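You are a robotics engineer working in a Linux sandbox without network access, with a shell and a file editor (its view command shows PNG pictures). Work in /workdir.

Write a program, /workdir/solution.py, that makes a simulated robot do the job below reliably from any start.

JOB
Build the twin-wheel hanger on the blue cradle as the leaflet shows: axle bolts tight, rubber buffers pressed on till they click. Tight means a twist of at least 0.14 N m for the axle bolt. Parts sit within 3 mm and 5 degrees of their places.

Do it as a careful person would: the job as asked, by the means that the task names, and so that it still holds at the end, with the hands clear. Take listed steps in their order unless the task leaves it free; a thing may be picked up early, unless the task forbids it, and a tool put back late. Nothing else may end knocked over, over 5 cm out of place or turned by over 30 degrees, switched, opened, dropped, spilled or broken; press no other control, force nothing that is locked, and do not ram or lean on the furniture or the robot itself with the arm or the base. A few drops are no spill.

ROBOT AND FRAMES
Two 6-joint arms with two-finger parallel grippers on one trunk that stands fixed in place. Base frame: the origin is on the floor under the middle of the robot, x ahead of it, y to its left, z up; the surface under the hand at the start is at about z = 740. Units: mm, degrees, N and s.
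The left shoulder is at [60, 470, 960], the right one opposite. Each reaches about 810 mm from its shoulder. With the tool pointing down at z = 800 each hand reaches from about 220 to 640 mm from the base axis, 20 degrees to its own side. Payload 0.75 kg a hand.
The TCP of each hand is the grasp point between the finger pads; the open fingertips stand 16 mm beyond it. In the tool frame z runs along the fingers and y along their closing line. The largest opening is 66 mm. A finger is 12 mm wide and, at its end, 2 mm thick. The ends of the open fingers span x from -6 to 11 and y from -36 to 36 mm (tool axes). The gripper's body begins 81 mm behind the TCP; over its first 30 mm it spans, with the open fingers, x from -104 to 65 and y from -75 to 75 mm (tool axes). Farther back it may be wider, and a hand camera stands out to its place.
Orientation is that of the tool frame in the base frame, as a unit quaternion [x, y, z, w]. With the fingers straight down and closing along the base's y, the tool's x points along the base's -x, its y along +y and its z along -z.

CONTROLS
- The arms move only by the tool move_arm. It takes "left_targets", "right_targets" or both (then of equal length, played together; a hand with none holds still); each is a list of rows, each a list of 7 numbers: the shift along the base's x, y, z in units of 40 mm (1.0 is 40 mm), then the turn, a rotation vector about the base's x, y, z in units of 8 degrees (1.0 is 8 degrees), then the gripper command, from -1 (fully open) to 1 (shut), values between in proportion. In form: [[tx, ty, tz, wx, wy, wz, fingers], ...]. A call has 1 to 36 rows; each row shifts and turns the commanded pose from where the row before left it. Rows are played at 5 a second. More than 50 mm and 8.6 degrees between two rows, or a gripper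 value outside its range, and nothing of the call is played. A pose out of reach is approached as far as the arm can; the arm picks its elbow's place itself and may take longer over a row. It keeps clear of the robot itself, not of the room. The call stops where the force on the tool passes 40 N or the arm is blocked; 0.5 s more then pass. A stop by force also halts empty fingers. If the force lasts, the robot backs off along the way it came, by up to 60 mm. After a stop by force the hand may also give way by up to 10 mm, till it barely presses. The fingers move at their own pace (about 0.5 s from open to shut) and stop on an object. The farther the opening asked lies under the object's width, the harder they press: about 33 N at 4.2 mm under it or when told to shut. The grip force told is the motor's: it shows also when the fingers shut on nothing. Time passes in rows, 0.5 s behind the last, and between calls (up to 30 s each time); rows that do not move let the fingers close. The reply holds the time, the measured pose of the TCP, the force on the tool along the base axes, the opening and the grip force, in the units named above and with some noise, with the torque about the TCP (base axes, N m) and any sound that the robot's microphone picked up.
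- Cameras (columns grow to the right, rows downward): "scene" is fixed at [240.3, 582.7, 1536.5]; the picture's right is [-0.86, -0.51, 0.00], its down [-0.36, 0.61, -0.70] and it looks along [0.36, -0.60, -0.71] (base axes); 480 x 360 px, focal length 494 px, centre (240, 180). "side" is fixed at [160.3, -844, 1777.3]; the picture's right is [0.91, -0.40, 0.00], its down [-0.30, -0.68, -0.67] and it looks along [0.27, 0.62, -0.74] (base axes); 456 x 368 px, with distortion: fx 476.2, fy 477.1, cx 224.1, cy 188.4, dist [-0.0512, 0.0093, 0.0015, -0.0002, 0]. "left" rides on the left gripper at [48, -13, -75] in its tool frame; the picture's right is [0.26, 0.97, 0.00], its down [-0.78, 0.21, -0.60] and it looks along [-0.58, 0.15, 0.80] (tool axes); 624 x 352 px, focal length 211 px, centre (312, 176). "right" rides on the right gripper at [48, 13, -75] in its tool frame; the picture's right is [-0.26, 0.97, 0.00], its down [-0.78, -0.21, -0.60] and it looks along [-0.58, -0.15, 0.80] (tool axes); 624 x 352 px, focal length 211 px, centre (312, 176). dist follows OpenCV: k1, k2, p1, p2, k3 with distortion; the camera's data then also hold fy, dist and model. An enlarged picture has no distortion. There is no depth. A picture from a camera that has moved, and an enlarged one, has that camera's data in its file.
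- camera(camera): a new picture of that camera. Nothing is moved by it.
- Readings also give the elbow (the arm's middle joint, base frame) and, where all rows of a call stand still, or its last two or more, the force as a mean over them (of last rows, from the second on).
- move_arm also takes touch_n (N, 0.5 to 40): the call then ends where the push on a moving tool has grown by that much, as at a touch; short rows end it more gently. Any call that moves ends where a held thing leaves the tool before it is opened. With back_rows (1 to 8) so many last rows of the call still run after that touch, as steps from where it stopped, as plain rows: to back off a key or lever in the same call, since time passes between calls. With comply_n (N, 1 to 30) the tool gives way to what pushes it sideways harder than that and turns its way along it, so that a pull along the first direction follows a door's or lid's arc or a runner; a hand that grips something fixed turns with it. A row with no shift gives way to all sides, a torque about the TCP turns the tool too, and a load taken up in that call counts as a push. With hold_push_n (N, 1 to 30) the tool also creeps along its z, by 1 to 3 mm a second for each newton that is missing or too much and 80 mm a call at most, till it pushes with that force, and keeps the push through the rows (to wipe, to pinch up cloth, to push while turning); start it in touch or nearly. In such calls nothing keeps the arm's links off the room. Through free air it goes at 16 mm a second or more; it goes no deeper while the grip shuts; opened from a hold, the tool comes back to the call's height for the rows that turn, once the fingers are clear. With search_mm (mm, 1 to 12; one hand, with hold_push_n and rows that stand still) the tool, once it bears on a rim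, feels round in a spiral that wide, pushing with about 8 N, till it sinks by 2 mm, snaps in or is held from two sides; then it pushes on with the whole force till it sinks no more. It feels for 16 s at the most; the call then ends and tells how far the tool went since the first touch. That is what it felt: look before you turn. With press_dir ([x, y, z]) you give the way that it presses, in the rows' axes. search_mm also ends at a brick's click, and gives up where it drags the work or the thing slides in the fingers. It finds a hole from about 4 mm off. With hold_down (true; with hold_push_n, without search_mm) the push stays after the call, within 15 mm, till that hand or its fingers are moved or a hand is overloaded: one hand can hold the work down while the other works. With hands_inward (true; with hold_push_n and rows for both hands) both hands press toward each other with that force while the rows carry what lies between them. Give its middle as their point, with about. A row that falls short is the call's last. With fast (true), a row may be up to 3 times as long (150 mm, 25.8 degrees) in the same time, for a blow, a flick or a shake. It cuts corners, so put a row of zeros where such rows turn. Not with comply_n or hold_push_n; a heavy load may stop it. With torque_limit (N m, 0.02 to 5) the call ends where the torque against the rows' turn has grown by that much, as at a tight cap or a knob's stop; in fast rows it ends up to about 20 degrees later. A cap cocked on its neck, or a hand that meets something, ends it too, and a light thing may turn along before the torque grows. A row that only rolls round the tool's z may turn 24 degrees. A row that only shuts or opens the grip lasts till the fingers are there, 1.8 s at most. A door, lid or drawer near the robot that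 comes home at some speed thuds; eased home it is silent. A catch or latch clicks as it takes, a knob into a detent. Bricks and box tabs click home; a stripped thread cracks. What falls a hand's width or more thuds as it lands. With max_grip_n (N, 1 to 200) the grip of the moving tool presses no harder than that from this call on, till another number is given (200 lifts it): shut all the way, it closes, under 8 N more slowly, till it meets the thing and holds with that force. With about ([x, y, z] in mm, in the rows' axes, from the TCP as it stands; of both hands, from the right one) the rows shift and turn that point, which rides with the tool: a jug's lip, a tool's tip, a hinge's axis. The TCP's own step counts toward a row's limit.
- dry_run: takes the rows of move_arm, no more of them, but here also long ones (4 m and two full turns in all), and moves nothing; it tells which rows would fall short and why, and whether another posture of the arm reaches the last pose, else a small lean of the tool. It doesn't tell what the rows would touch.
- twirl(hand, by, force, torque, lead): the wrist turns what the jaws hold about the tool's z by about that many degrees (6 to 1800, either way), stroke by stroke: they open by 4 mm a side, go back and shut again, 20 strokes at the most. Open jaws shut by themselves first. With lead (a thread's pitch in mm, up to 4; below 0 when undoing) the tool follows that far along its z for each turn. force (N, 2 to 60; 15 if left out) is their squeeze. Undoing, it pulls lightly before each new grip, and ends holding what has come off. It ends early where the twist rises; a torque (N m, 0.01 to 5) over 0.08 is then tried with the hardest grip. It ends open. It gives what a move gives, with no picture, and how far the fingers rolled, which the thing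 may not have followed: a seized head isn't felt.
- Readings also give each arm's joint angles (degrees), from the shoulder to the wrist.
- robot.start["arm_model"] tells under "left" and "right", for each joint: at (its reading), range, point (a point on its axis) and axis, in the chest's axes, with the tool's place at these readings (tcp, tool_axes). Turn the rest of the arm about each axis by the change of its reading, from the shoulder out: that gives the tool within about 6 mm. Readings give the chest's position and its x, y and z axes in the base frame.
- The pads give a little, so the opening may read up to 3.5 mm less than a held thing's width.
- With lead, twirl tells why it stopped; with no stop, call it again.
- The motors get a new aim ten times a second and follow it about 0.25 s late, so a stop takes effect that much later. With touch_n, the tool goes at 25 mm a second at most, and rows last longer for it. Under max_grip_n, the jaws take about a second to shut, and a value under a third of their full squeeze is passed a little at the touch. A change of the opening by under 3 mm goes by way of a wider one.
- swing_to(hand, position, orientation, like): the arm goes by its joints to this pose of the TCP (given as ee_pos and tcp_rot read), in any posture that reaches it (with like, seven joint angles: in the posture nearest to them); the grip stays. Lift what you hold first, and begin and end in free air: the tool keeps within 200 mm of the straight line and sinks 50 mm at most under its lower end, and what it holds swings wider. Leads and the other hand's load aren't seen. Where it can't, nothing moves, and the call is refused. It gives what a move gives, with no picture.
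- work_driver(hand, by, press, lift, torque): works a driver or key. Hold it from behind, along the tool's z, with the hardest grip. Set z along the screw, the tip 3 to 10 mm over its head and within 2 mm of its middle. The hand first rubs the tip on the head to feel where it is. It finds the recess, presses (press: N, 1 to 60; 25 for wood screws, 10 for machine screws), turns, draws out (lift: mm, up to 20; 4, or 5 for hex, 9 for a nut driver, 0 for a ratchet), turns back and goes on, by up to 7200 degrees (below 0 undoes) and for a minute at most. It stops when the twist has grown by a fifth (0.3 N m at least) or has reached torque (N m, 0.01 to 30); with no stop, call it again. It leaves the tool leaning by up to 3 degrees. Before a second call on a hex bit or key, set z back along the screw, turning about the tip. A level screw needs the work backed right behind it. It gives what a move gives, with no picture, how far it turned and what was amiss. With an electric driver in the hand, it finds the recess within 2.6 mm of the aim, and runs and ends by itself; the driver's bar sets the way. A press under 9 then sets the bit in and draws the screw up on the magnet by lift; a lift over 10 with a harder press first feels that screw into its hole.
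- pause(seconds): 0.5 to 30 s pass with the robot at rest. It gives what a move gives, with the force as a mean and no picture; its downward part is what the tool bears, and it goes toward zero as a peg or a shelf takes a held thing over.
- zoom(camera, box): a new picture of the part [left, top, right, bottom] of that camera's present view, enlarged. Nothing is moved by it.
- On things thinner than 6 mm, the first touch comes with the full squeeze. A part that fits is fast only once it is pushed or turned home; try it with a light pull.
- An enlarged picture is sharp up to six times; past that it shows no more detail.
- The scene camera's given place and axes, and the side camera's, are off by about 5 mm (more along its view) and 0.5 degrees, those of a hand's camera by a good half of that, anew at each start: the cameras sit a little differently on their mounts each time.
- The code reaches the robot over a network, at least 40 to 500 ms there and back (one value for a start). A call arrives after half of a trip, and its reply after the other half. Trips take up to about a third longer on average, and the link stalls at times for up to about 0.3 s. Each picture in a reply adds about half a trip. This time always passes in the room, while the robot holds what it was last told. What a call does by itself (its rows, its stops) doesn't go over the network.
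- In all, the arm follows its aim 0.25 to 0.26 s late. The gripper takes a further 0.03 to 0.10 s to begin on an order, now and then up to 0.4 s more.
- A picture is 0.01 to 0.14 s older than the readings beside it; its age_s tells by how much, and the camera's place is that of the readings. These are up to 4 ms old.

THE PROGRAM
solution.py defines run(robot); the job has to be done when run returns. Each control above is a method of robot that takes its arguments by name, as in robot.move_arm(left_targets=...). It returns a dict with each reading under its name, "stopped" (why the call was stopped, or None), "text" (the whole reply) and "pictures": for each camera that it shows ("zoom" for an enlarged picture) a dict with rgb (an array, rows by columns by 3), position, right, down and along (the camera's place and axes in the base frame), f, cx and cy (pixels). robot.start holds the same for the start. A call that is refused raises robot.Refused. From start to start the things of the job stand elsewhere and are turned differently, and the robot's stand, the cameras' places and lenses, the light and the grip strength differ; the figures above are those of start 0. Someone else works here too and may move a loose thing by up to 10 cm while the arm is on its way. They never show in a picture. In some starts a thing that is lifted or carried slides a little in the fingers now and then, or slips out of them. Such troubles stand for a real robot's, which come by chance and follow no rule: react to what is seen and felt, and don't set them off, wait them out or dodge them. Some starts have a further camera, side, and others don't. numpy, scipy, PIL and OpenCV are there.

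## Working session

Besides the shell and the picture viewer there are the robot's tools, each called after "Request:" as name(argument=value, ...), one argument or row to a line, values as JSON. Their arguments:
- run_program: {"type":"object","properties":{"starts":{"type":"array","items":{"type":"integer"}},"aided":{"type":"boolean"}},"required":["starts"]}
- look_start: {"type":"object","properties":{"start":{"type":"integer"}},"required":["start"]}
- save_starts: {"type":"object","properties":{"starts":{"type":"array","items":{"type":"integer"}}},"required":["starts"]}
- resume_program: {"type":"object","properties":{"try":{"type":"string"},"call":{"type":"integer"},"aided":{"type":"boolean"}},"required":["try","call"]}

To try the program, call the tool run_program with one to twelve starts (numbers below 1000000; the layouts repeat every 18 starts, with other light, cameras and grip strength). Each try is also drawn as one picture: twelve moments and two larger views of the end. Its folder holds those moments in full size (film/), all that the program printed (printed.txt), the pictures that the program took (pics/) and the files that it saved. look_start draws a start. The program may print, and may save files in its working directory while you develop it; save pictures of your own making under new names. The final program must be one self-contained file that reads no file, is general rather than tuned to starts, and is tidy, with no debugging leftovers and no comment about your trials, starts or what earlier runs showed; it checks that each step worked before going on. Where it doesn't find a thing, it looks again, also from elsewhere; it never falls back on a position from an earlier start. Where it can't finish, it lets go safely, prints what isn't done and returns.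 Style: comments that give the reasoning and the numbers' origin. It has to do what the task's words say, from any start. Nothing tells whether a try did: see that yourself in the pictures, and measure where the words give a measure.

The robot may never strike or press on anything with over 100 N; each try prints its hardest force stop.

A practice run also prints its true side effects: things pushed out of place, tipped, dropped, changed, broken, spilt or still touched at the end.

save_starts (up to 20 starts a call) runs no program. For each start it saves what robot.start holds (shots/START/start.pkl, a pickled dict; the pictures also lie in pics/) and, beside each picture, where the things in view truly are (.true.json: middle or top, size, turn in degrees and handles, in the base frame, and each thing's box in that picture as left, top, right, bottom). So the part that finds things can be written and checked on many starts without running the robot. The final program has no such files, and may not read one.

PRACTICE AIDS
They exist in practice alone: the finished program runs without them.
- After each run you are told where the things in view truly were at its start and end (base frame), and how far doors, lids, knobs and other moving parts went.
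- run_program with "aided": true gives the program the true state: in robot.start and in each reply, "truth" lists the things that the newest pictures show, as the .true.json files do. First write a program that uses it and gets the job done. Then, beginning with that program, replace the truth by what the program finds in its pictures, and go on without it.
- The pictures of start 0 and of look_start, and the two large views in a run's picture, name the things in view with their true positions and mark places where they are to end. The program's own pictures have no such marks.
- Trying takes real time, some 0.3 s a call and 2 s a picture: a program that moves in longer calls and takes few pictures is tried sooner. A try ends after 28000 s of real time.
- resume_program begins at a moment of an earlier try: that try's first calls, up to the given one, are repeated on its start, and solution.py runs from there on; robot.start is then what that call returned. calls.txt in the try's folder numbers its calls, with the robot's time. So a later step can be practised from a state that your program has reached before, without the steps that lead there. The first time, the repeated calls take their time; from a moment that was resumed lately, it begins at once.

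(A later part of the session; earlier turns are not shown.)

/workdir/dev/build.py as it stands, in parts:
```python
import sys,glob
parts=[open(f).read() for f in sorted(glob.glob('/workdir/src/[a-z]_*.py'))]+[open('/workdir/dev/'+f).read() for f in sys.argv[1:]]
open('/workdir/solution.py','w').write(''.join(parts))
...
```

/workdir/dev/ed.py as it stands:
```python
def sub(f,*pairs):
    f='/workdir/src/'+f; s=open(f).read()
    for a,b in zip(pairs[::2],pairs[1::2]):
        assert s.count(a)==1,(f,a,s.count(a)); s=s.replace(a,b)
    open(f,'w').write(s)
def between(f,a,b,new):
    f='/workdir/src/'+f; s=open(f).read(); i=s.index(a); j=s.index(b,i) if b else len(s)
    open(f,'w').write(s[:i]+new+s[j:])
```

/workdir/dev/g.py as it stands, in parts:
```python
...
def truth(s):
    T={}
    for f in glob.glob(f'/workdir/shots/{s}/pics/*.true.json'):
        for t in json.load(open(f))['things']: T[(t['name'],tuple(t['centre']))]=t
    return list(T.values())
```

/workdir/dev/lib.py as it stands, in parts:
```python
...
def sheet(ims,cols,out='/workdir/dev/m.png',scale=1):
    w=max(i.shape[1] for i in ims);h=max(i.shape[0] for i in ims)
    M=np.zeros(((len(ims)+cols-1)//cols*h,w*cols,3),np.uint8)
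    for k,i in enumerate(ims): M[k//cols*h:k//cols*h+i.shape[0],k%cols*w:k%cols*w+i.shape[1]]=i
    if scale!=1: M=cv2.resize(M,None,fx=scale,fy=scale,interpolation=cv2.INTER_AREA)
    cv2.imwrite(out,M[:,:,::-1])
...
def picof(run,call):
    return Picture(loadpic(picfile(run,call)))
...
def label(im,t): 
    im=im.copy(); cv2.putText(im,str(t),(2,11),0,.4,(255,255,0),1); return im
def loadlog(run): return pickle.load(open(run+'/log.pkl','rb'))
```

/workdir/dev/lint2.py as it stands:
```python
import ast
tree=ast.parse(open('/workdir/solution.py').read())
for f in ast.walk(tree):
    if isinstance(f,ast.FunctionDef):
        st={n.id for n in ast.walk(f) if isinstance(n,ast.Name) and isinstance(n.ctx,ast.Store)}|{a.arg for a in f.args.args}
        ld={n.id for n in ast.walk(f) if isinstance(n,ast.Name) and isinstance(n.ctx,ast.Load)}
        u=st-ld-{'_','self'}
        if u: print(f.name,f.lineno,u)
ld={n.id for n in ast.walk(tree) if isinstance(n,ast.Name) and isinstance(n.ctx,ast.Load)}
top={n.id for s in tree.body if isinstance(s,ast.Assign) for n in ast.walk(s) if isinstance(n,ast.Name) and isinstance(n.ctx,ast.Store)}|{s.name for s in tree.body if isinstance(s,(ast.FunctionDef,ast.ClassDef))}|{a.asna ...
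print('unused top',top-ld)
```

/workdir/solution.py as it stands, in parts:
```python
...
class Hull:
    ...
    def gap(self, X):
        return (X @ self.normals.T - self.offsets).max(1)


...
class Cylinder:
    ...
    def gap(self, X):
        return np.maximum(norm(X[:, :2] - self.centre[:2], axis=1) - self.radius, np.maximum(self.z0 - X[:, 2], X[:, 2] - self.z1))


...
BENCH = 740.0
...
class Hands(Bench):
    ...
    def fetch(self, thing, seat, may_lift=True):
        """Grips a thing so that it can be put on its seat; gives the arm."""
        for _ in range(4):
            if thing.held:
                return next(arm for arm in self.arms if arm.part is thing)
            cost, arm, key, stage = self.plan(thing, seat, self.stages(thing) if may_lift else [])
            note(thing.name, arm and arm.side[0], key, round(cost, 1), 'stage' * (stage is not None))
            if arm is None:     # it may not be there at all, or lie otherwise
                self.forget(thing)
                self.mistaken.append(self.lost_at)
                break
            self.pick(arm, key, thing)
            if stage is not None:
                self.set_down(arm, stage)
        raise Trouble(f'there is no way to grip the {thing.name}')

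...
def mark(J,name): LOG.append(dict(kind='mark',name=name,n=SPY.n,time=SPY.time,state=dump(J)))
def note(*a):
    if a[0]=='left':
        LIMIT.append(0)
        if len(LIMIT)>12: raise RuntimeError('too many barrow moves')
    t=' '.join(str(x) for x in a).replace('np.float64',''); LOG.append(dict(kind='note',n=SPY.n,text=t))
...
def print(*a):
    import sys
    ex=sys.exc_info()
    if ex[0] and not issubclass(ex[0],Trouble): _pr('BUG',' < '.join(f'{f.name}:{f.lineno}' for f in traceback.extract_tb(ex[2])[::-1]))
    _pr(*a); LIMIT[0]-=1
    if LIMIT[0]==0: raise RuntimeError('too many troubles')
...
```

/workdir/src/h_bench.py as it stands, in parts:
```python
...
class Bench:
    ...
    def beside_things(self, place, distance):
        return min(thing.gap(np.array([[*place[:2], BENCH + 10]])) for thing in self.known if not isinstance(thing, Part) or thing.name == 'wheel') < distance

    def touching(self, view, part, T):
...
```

```bash
cd /workdir; cat > dev/final.py <<'E'
import glob,re
s=''.join(open(f).read() for f in sorted(glob.glob('/workdir/src/[a-z]_*.py')))
s=open('/workdir/dev/head.txt').read()+''.join(l for l in s.splitlines(True) if not re.match(r'\s*(note|mark)\(',l))
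for a,b in [('cost, arm, key, stage = self.plan','_, arm, key, stage = self.plan')]:
    assert s.count(a)==1,a; s=s.replace(a,b)
compile(s,'s','exec'); assert 'note(' not in s and 'mark(' not in s
open('/workdir/solution.py','w').write(s)
E
python3 dev/final.py; python3 dev/lint2.py; python3 dev/lint.py | grep -E "undefined|globals|methods|attrs"; wc solution.py; grep -n "print(\|open(\|pickle\|truth\|imwrite" solution.py; awk 'length>150' solution.py | wc -l; cat src/c_vision.py
```

```text
unused top set()
unused globals []
unused methods []
unused attrs []
  2438  17643 134898 solution.py
680:    Two errors lie between a command and the truth. The joints lag behind their aims by their sag and by a
974:def footprint(body, yaw):
1018:    return best_places(votes(view, body, z, known), {yaw: footprint(body, yaw) for yaw in yaws}, z, 0.35)
1531:        templates = {yaw: np.maximum(footprint(self.rest, yaw), 0) for yaw in range(0, 360, 4)}
2426:                print(f'{words}: {trouble}')
2438:    print('Not done: ' + '; '.join(left) if left else 'The hanger is built.')
1


# ----------------------------------------------------------------------------------------------
# Pictures, and fitting the outlines of known shapes to the edges in them
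# ----------------------------------------------------------------------------------------------

def tones(rgb):
    """Log brightness and two log colour ratios: their steps don't change with light or colour cast."""
    r, g, b = np.moveaxis(np.log(np.asarray(rgb, np.float32) + 14), -1, 0)
    return np.stack([(r + 2 * g + b) / 4, 1.4 * (r - b), 1.4 * (r + b - 2 * g)], -1)


def contrast_table():
    """For each inner and outer material the direction of the step across their edge; 0 if unknown."""
    t = tones(list(COLOURS.values())) * [0.5, 1, 1]
    table = unit(t[None] - t[:, None])
    steel = MATERIAL['steel']
    for other, name in enumerate(COLOURS):
        if name in ('blue', 'wood', 'brass', 'red'):
            table[steel, other, 0] = table[other, steel, 0] = 0
        elif name not in ('black', 'hole'):       # bright steel mirrors both light and dark
            table[steel, other] = table[other, steel] = 0
    return unit(table)


CONTRAST = contrast_table()
FAINT, CLEAR = 0.012, 0.05      # edge strengths (log units a pixel): above the grain, and beyond doubt


class Picture:
    def __init__(self, data):
        self.rgb = np.ascontiguousarray(data['rgb'])
        self.f, self.centre = data['f'], np.array([data['cx'], data['cy']])
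        self.size = np.array(self.rgb.shape[1::-1])
        u, _, vt = np.linalg.svd(np.array([data['right'], data['down'], data['along']], float).T)
        self.read = pose(data['position'], u @ vt)      # the camera's pose as the motors tell it
        self.tones = tones(cv2.GaussianBlur(self.rgb.astype(np.float32), (0, 0), 0.7))
        self.blocked = np.zeros(self.rgb.shape[:2], np.uint8)

    def project(self, X):
        return X[..., :2] / np.maximum(X[..., 2:], 1e-3) * self.f + self.centre

    def rays(self, uv):
        n = (np.asarray(uv, float) - self.centre) / self.f
        return unit(np.concatenate([n, np.ones_like(n[..., :1])], -1))

    def sample(self, image, uv):
        uv = (uv - 0.5).astype(np.float32)
        return cv2.remap(image, uv[..., 0], uv[..., 1], cv2.INTER_LINEAR, borderMode=cv2.BORDER_REPLICATE)

    def shows(self, uv, margin=3, over_fingers=False):
        inside = ((uv > margin) & (uv < self.size - margin)).all(-1)
        col, row = np.moveaxis(np.clip(uv, 0, self.size - 1).astype(int), -1, 0)
        return inside & (over_fingers | (self.blocked[row, col] == 0))


class View:
    """Pictures that one camera took at rest. T is the best guess of that camera's true pose."""

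    def __init__(self, picture, T):
        self.pictures, self.T, self.read = [picture], T, picture.read
        self.fingers = []       # posed in the camera's frame

    @property
    def p(self):
        return self.T[:3, 3]

    def camera(self, picture):
        return self.T @ inv(self.read) @ picture.read

    def mask_fingers(self, picture):
        step = 4
        uv = np.stack(np.meshgrid(*[np.arange(step / 2, n, step) for n in picture.size]), -1)
        depth, _ = cast(self.fingers, np.zeros(3), picture.rays(uv.reshape(-1, 2)))
        mask = cv2.resize(np.isfinite(depth).reshape(uv.shape[:2]).astype(np.uint8), picture.rgb.shape[1::-1],
                          interpolation=cv2.INTER_NEAREST)
        picture.blocked = cv2.dilate(mask, np.ones((2 * step + 1, 2 * step + 1), np.uint8))

    def project(self, X, picture=None):
        picture = picture or self.pictures[0]
        return picture.project(app(inv(self.camera(picture)), X))

    def shows(self, X):
        return self.pictures[0].shows(self.project(X)) & (app(inv(self.T), X)[..., 2] > 0)


class Edges:
    """The visible outline points of one body in one picture."""

    def __init__(self, view, picture, body, scene, spacing=5.0):
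        self.view, self.picture, self.body = view, picture, body
        C = view.camera(picture)
        eye = C[:3, 3]
        X, D, index = body.outline(eye, float(np.clip(spacing * norm(body.p - eye) / picture.f, 0.5, 6)))
        Xc = app(inv(C), X)
        uv = picture.project(Xc)
        keep = (Xc[:, 2] > 15) & picture.shows(uv, 3, body.held)
        X, D, Xc, uv, index = X[keep], D[keep], Xc[keep], uv[keep], index[keep]
        run = unit(picture.project(Xc + 0.1 * D @ C[:3, :3]) - uv)
        normal = np.c_[-run[:, 1], run[:, 0]]
        # A ray just inside and one just outside the edge tell if it is hidden, and what lies behind it.
        distance = norm(Xc, axis=1)
        side = normal * (0.15 * picture.f / distance)[:, None]
        fingers = [Body(f.name, f.shapes, f.hiding, view.T @ f.T) for f in view.fingers if body.held]
        depth, material = cast([body] + [b for b in scene if b is not body] + fingers, eye,
                               picture.rays(np.r_[uv - side, uv + side]) @ C[:3, :3].T)
        (inside, outside), (inner, outer) = depth.reshape(2, -1), material.reshape(2, -1)
        own = np.array([s.material for s in body.shapes])[index]
        creases = np.array([getattr(s, 'creases', False) for s in body.shapes])[index]
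        keep = (np.minimum(inside, outside) > distance - 1.5) & (inner == own) & ((outer != own) | creases)
        self.X, self.uv, self.normal, self.index = X[keep], uv[keep], normal[keep], index[keep]
        self.local = app(inv(body.T), self.X)
        self.contrast = CONTRAST[own[keep], outer[keep]]
        self.by_brightness = ~self.contrast.any(1) | (own[keep] == MATERIAL['brass'])       # glare washes brass out

    def __len__(self):
        return len(self.X)

    def profile(self, reach):
        """Strength of an edge of the expected kind at each pixel step across the outline, and the brightness there."""
        steps = np.arange(-reach - 1, reach + 2.0)
        uv = self.uv[:, None] + steps[:, None] * self.normal[:, None]
        run = np.c_[self.normal[:, 1], -self.normal[:, 0]][:, None]
        values = sum(self.picture.sample(self.picture.tones, uv + k * run) for k in (-1.3, 0, 1.3)) / 3
        slope = (values[:, 2:] - values[:, :-2]) / 2
        strength = np.maximum((slope * self.contrast[:, None]).sum(2), abs(slope[..., 0]) * self.by_brightness[:, None])
        return strength * self.picture.shows(uv[:, 1:-1], 1, self.body.held), np.exp(values[:, 1:-1, 0])

    def peaks(self, reach):
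        """The edges in each profile: their places to a fraction of a pixel, and how clear each is. The place
        is taken from the plain brightness, as its logarithm pulls a blurred edge toward the darker side."""
        strength, brightness = self.profile(reach)
        slope, strength = strength * brightness, strength[:, 1:-1]
        left, mid, right = slope[:, :-2], slope[:, 1:-1], slope[:, 2:]
        is_peak = (mid > left) & (mid >= right) & (strength > FAINT)
        place = np.arange(1 - reach, reach) + 0.5 * (left - right) / np.minimum(left - 2 * mid + right, -1e-9) * is_peak
        return place, is_peak * strength / (strength + CLEAR)

    def jacobian(self, freedom):
        """Pixels across the outline for a standard deviation of each of the freedom's six moves."""
        sign = sum(1 if thing is self.body else -1 if thing is self.view else 0 for thing in freedom.things)
        if sign == 0:
            return np.zeros((len(self), 6))
        C = self.view.camera(self.picture)
        Xc = app(inv(C), self.X)
        g = np.c_[self.normal, -(self.normal * Xc[:, :2]).sum(1) / Xc[:, 2]] * self.picture.f / Xc[:, 2:] @ C[:3, :3].T
        F = freedom.frame
        return sign * np.c_[g @ F[:3, :3], np.cross(self.X - F[:3, 3], g) @ F[:3, :3] * RAD] @ freedom.root


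class Freedom:
    """Bodies or views that may move as one, by 3 shifts and 3 turns in a frame's axes. Sigma gives six
    standard deviations or their covariance; after a fit, doubt is the covariance that is left."""

    def __init__(self, things, sigma, frame=None):
        self.things = things if isinstance(things, list) else [things]
        self.doubt = np.diag(np.maximum(sigma, 1e-4) ** 2) if np.ndim(sigma) == 1 else sigma
        self.root = np.linalg.cholesky(self.doubt)
        self.frame = pose(self.things[0].p) if frame is None else frame.copy()
        self.steps = np.zeros(6)        # how far it has moved, in standard deviations

    def move(self, steps):
        step = self.root @ steps
        shift = self.frame[:3, :3] @ step[:3]
        motion = pose(shift) @ about(self.frame[:3, 3], rot(self.frame[:3, :3] @ step[3:]))
        for thing in self.things:
            thing.T = motion @ thing.T
        self.frame[:3, 3] += shift
        self.steps = self.steps + steps


def stacked(edges, freedoms):
    return np.vstack([np.hstack([e.jacobian(f) for f in freedoms]) for e in edges])


def search(edges, freedoms, reach):
    """Cross-entropy search for the move that lays the most outline on edges, far from the first guess."""
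    moved = np.concatenate([f.steps for f in freedoms])
    J = stacked(edges, freedoms)
    strength = np.vstack([e.profile(reach)[0] for e in edges])
    thin = slice(None, None, len(J) // 300 + 1)
    J, strength = J[thin].astype(np.float32), strength[thin]
    strength = np.pad(strength ** 2 / (strength ** 2 + CLEAR ** 2), ((0, 0), (1, 1))).astype(np.float32)
    rng, rows = np.random.default_rng(0), np.arange(len(J))
    draws = rng.normal(size=(3000, len(moved))) - moved
    draws[0] = 0
    for slack in np.geomspace(max(reach / 8, 1.5), 1.0, 7):
        width = 2 * int(slack / 2) + 1
        wide = cv2.GaussianBlur(cv2.dilate(strength, np.ones((1, width))), (2 * int(2 * slack) + 1, 1), slack * 0.7)
        columns = np.clip(np.rint(draws.astype(np.float32) @ J.T) + reach + 1, 0, 2 * reach + 2).astype(int)
        score = wide[rows, columns].mean(1) - 0.003 * ((draws + moved) ** 2).sum(1)
        best = draws[np.argsort(-score)[:30]]
        # New draws round the best ones, scattered so that the outline moves by about the slack.
        scatter = np.linalg.cholesky(np.linalg.inv(J.T @ J / len(J) / (0.6 * slack) ** 2 + 6 * np.eye(len(moved))))
        draws = np.r_[best, best[rng.integers(0, 30, 900)] + rng.normal(size=(900, len(moved))) @ scatter.T]
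    for i, f in enumerate(freedoms):
        f.move(best[0, 6 * i:6 * i + 6])


def fit(views, bodies, freedoms, scene=(), coarse=True):
    """Moves the freedoms till the bodies' outlines lie on the pictures' edges.

    Returns, for each body, the share of its visible outline that was found and the number of points."""
    views = views if isinstance(views, list) else [views]
    scene = list(dict.fromkeys([*bodies, *scene]))

    def outlines():
        found = [Edges(v, p, b, scene) for v in views for p in v.pictures for b in bodies]
        return [e for e in found if len(e)]

    for scale in (2.5, 0.8) if coarse else ():
        edges = outlines()
        if edges:
            spread = norm(stacked(edges, freedoms), axis=1)
            search(edges, freedoms, int(np.clip(scale * np.percentile(spread, 80), 5, 90)))
    result = {b: (0.0, 0) for b in bodies}
    for gate in (5.0, 3.0, 2.0):
        edges = outlines()
        if not edges:
            break
        J = stacked(edges, freedoms)
        place, clear = map(np.vstack, zip(*(e.peaks(8) for e in edges)))
        moved = np.concatenate([f.steps for f in freedoms])
        step, rows = np.zeros(len(moved)), np.arange(len(J))
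        for _ in range(6):
            miss = place - (J @ step)[:, None]
            weight = clear * np.maximum(1 - (miss / gate) ** 2, 0) ** 2
            pick = weight.argmax(1)
            # Neighbouring points share their errors, so each counts as if it were 1.5 pixels unsure.
            w = weight[rows, pick] / 1.5 ** 2
            H = J.T @ (J * w[:, None]) + np.eye(len(moved))
            step = np.linalg.solve(H, J.T @ (w * place[rows, pick]) - moved)
        for i, f in enumerate(freedoms):
            own = slice(6 * i, 6 * i + 6)
            f.move(step[own])
            f.doubt = f.root @ np.linalg.inv(H)[own, own] @ f.root.T
        good = (abs(miss[rows, pick]) < 1.3) & (clear[rows, pick] > 0.25)
        owner = np.concatenate([np.full(len(e), bodies.index(e.body)) for e in edges])
        result = {b: (float(good[owner == i].sum() / max((owner == i).sum(), 1)), int((owner == i).sum()))
                  for i, b in enumerate(bodies)}
    return result
```

View /workdir/runs/041_start338/film.png

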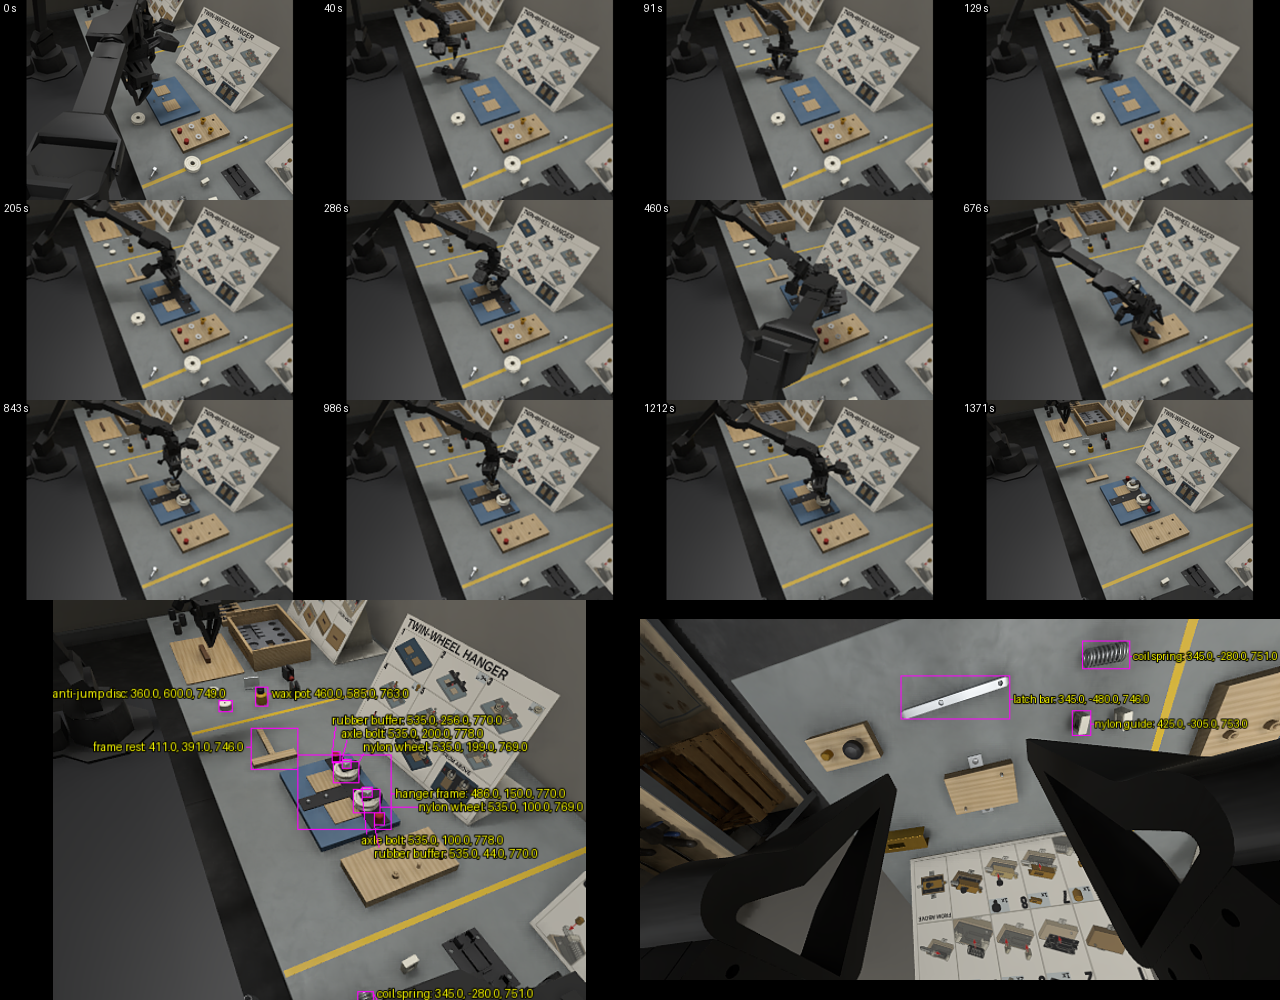

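```bash
cd /workdir; python3 - <<'E'
exec(open('/workdir/dev/lib.py').read())
run=glob.glob('/workdir/runs/041*338')[0]; L=loadlog(run)
cs=list(dict.fromkeys(e['calls'][1] for e in L if e['kind']=='fit' and e['by']=='find_standing'))
print(cs)
sheet([label(picof(run,c).rgb,c) for c in cs[-4:]],2,scale=0.8)
E
grep -n "the truth" solution.py; sed -n 1,12p solution.py; awk 'length>145 {print FILENAME": "FNR": "length}' solution.py
```

```text
[645, 651, 733, 783, 789, 865]
680:    Two errors lie between a command and the truth. The joints lag behind their aims by their sag and by a
"""Builds the twin-wheel hanger on the blue cradle, in the leaflet's order: the frame onto the two pins, a wheel
into each fork, the bushes, the washers, the axle bolts (tight) and the rubber buffers (till they click).

The arms are soft and their readings are off by more than the parts' play, so everything is measured with the
hands' cameras: outlines of known shapes are fitted to the edges in enlarged pictures. The cradle never moves and
serves as the reference, for the parts and for the arms themselves. The last millimetres go by feel.

Each step ends with a check. A step that goes wrong raises Trouble; the hands are then taken clear, what is lost
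is looked for, and the step is tried again.
"""

from contextlib import contextmanager
solution.py: 550: 148
solution.py: 1144: 148
solution.py: 1568: 158
solution.py: 2246: 149
```

View /workdir/dev/m.png

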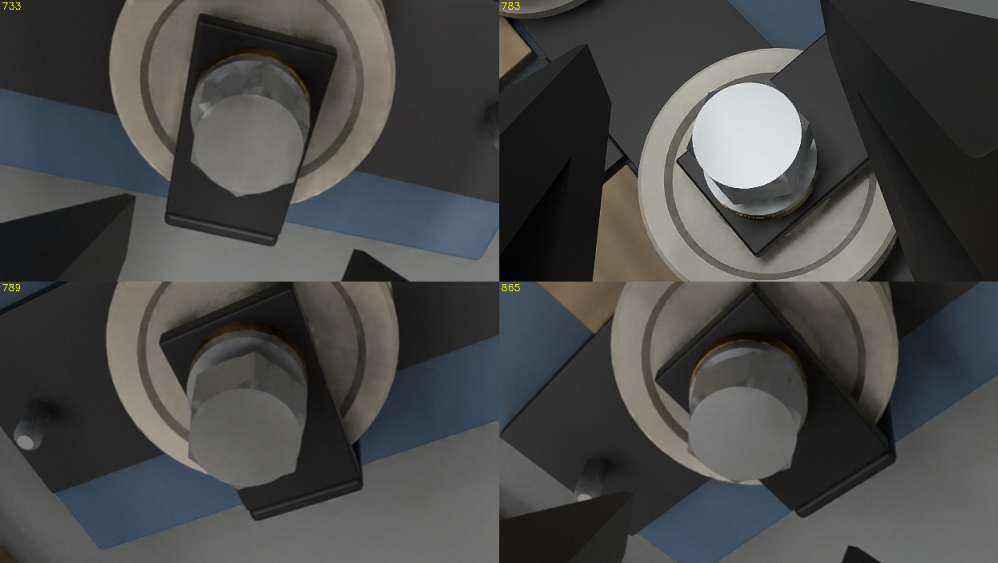

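```bash
cd /workdir; python3 - <<'E'
exec(open('/workdir/dev/ed.py').read())
sub('h_bench.py',
"""        return min(thing.gap(np.array([[*place[:2], BENCH + 10]])) for thing in self.known if not isinstance(thing, Part) or thing.name == 'wheel') < distance
""",
"""        big = [thing for thing in self.known if not isinstance(thing, Part) or thing.name == 'wheel']
        return min(thing.gap(np.array([[*place[:2], BENCH + 10]])) for thing in big) < distance
""")
sub('e_arm.py',"Two errors lie between a command and the truth.","Two errors lie between a command and where the tool gets to.")
E
python3 dev/final.py; python3 dev/lint2.py; python3 dev/lint.py | grep -E "undefined|globals|methods|attrs"; rm -rf /tmp/src_bak_1640; cp -r src /tmp/src_bak_1640; cp solution.py /tmp/sol_042.py; md5sum solution.py
```

```text
unused top set()
unused globals []
unused methods []
unused attrs []
0265e43c506df41437601b83e1222ff8  solution.py
```

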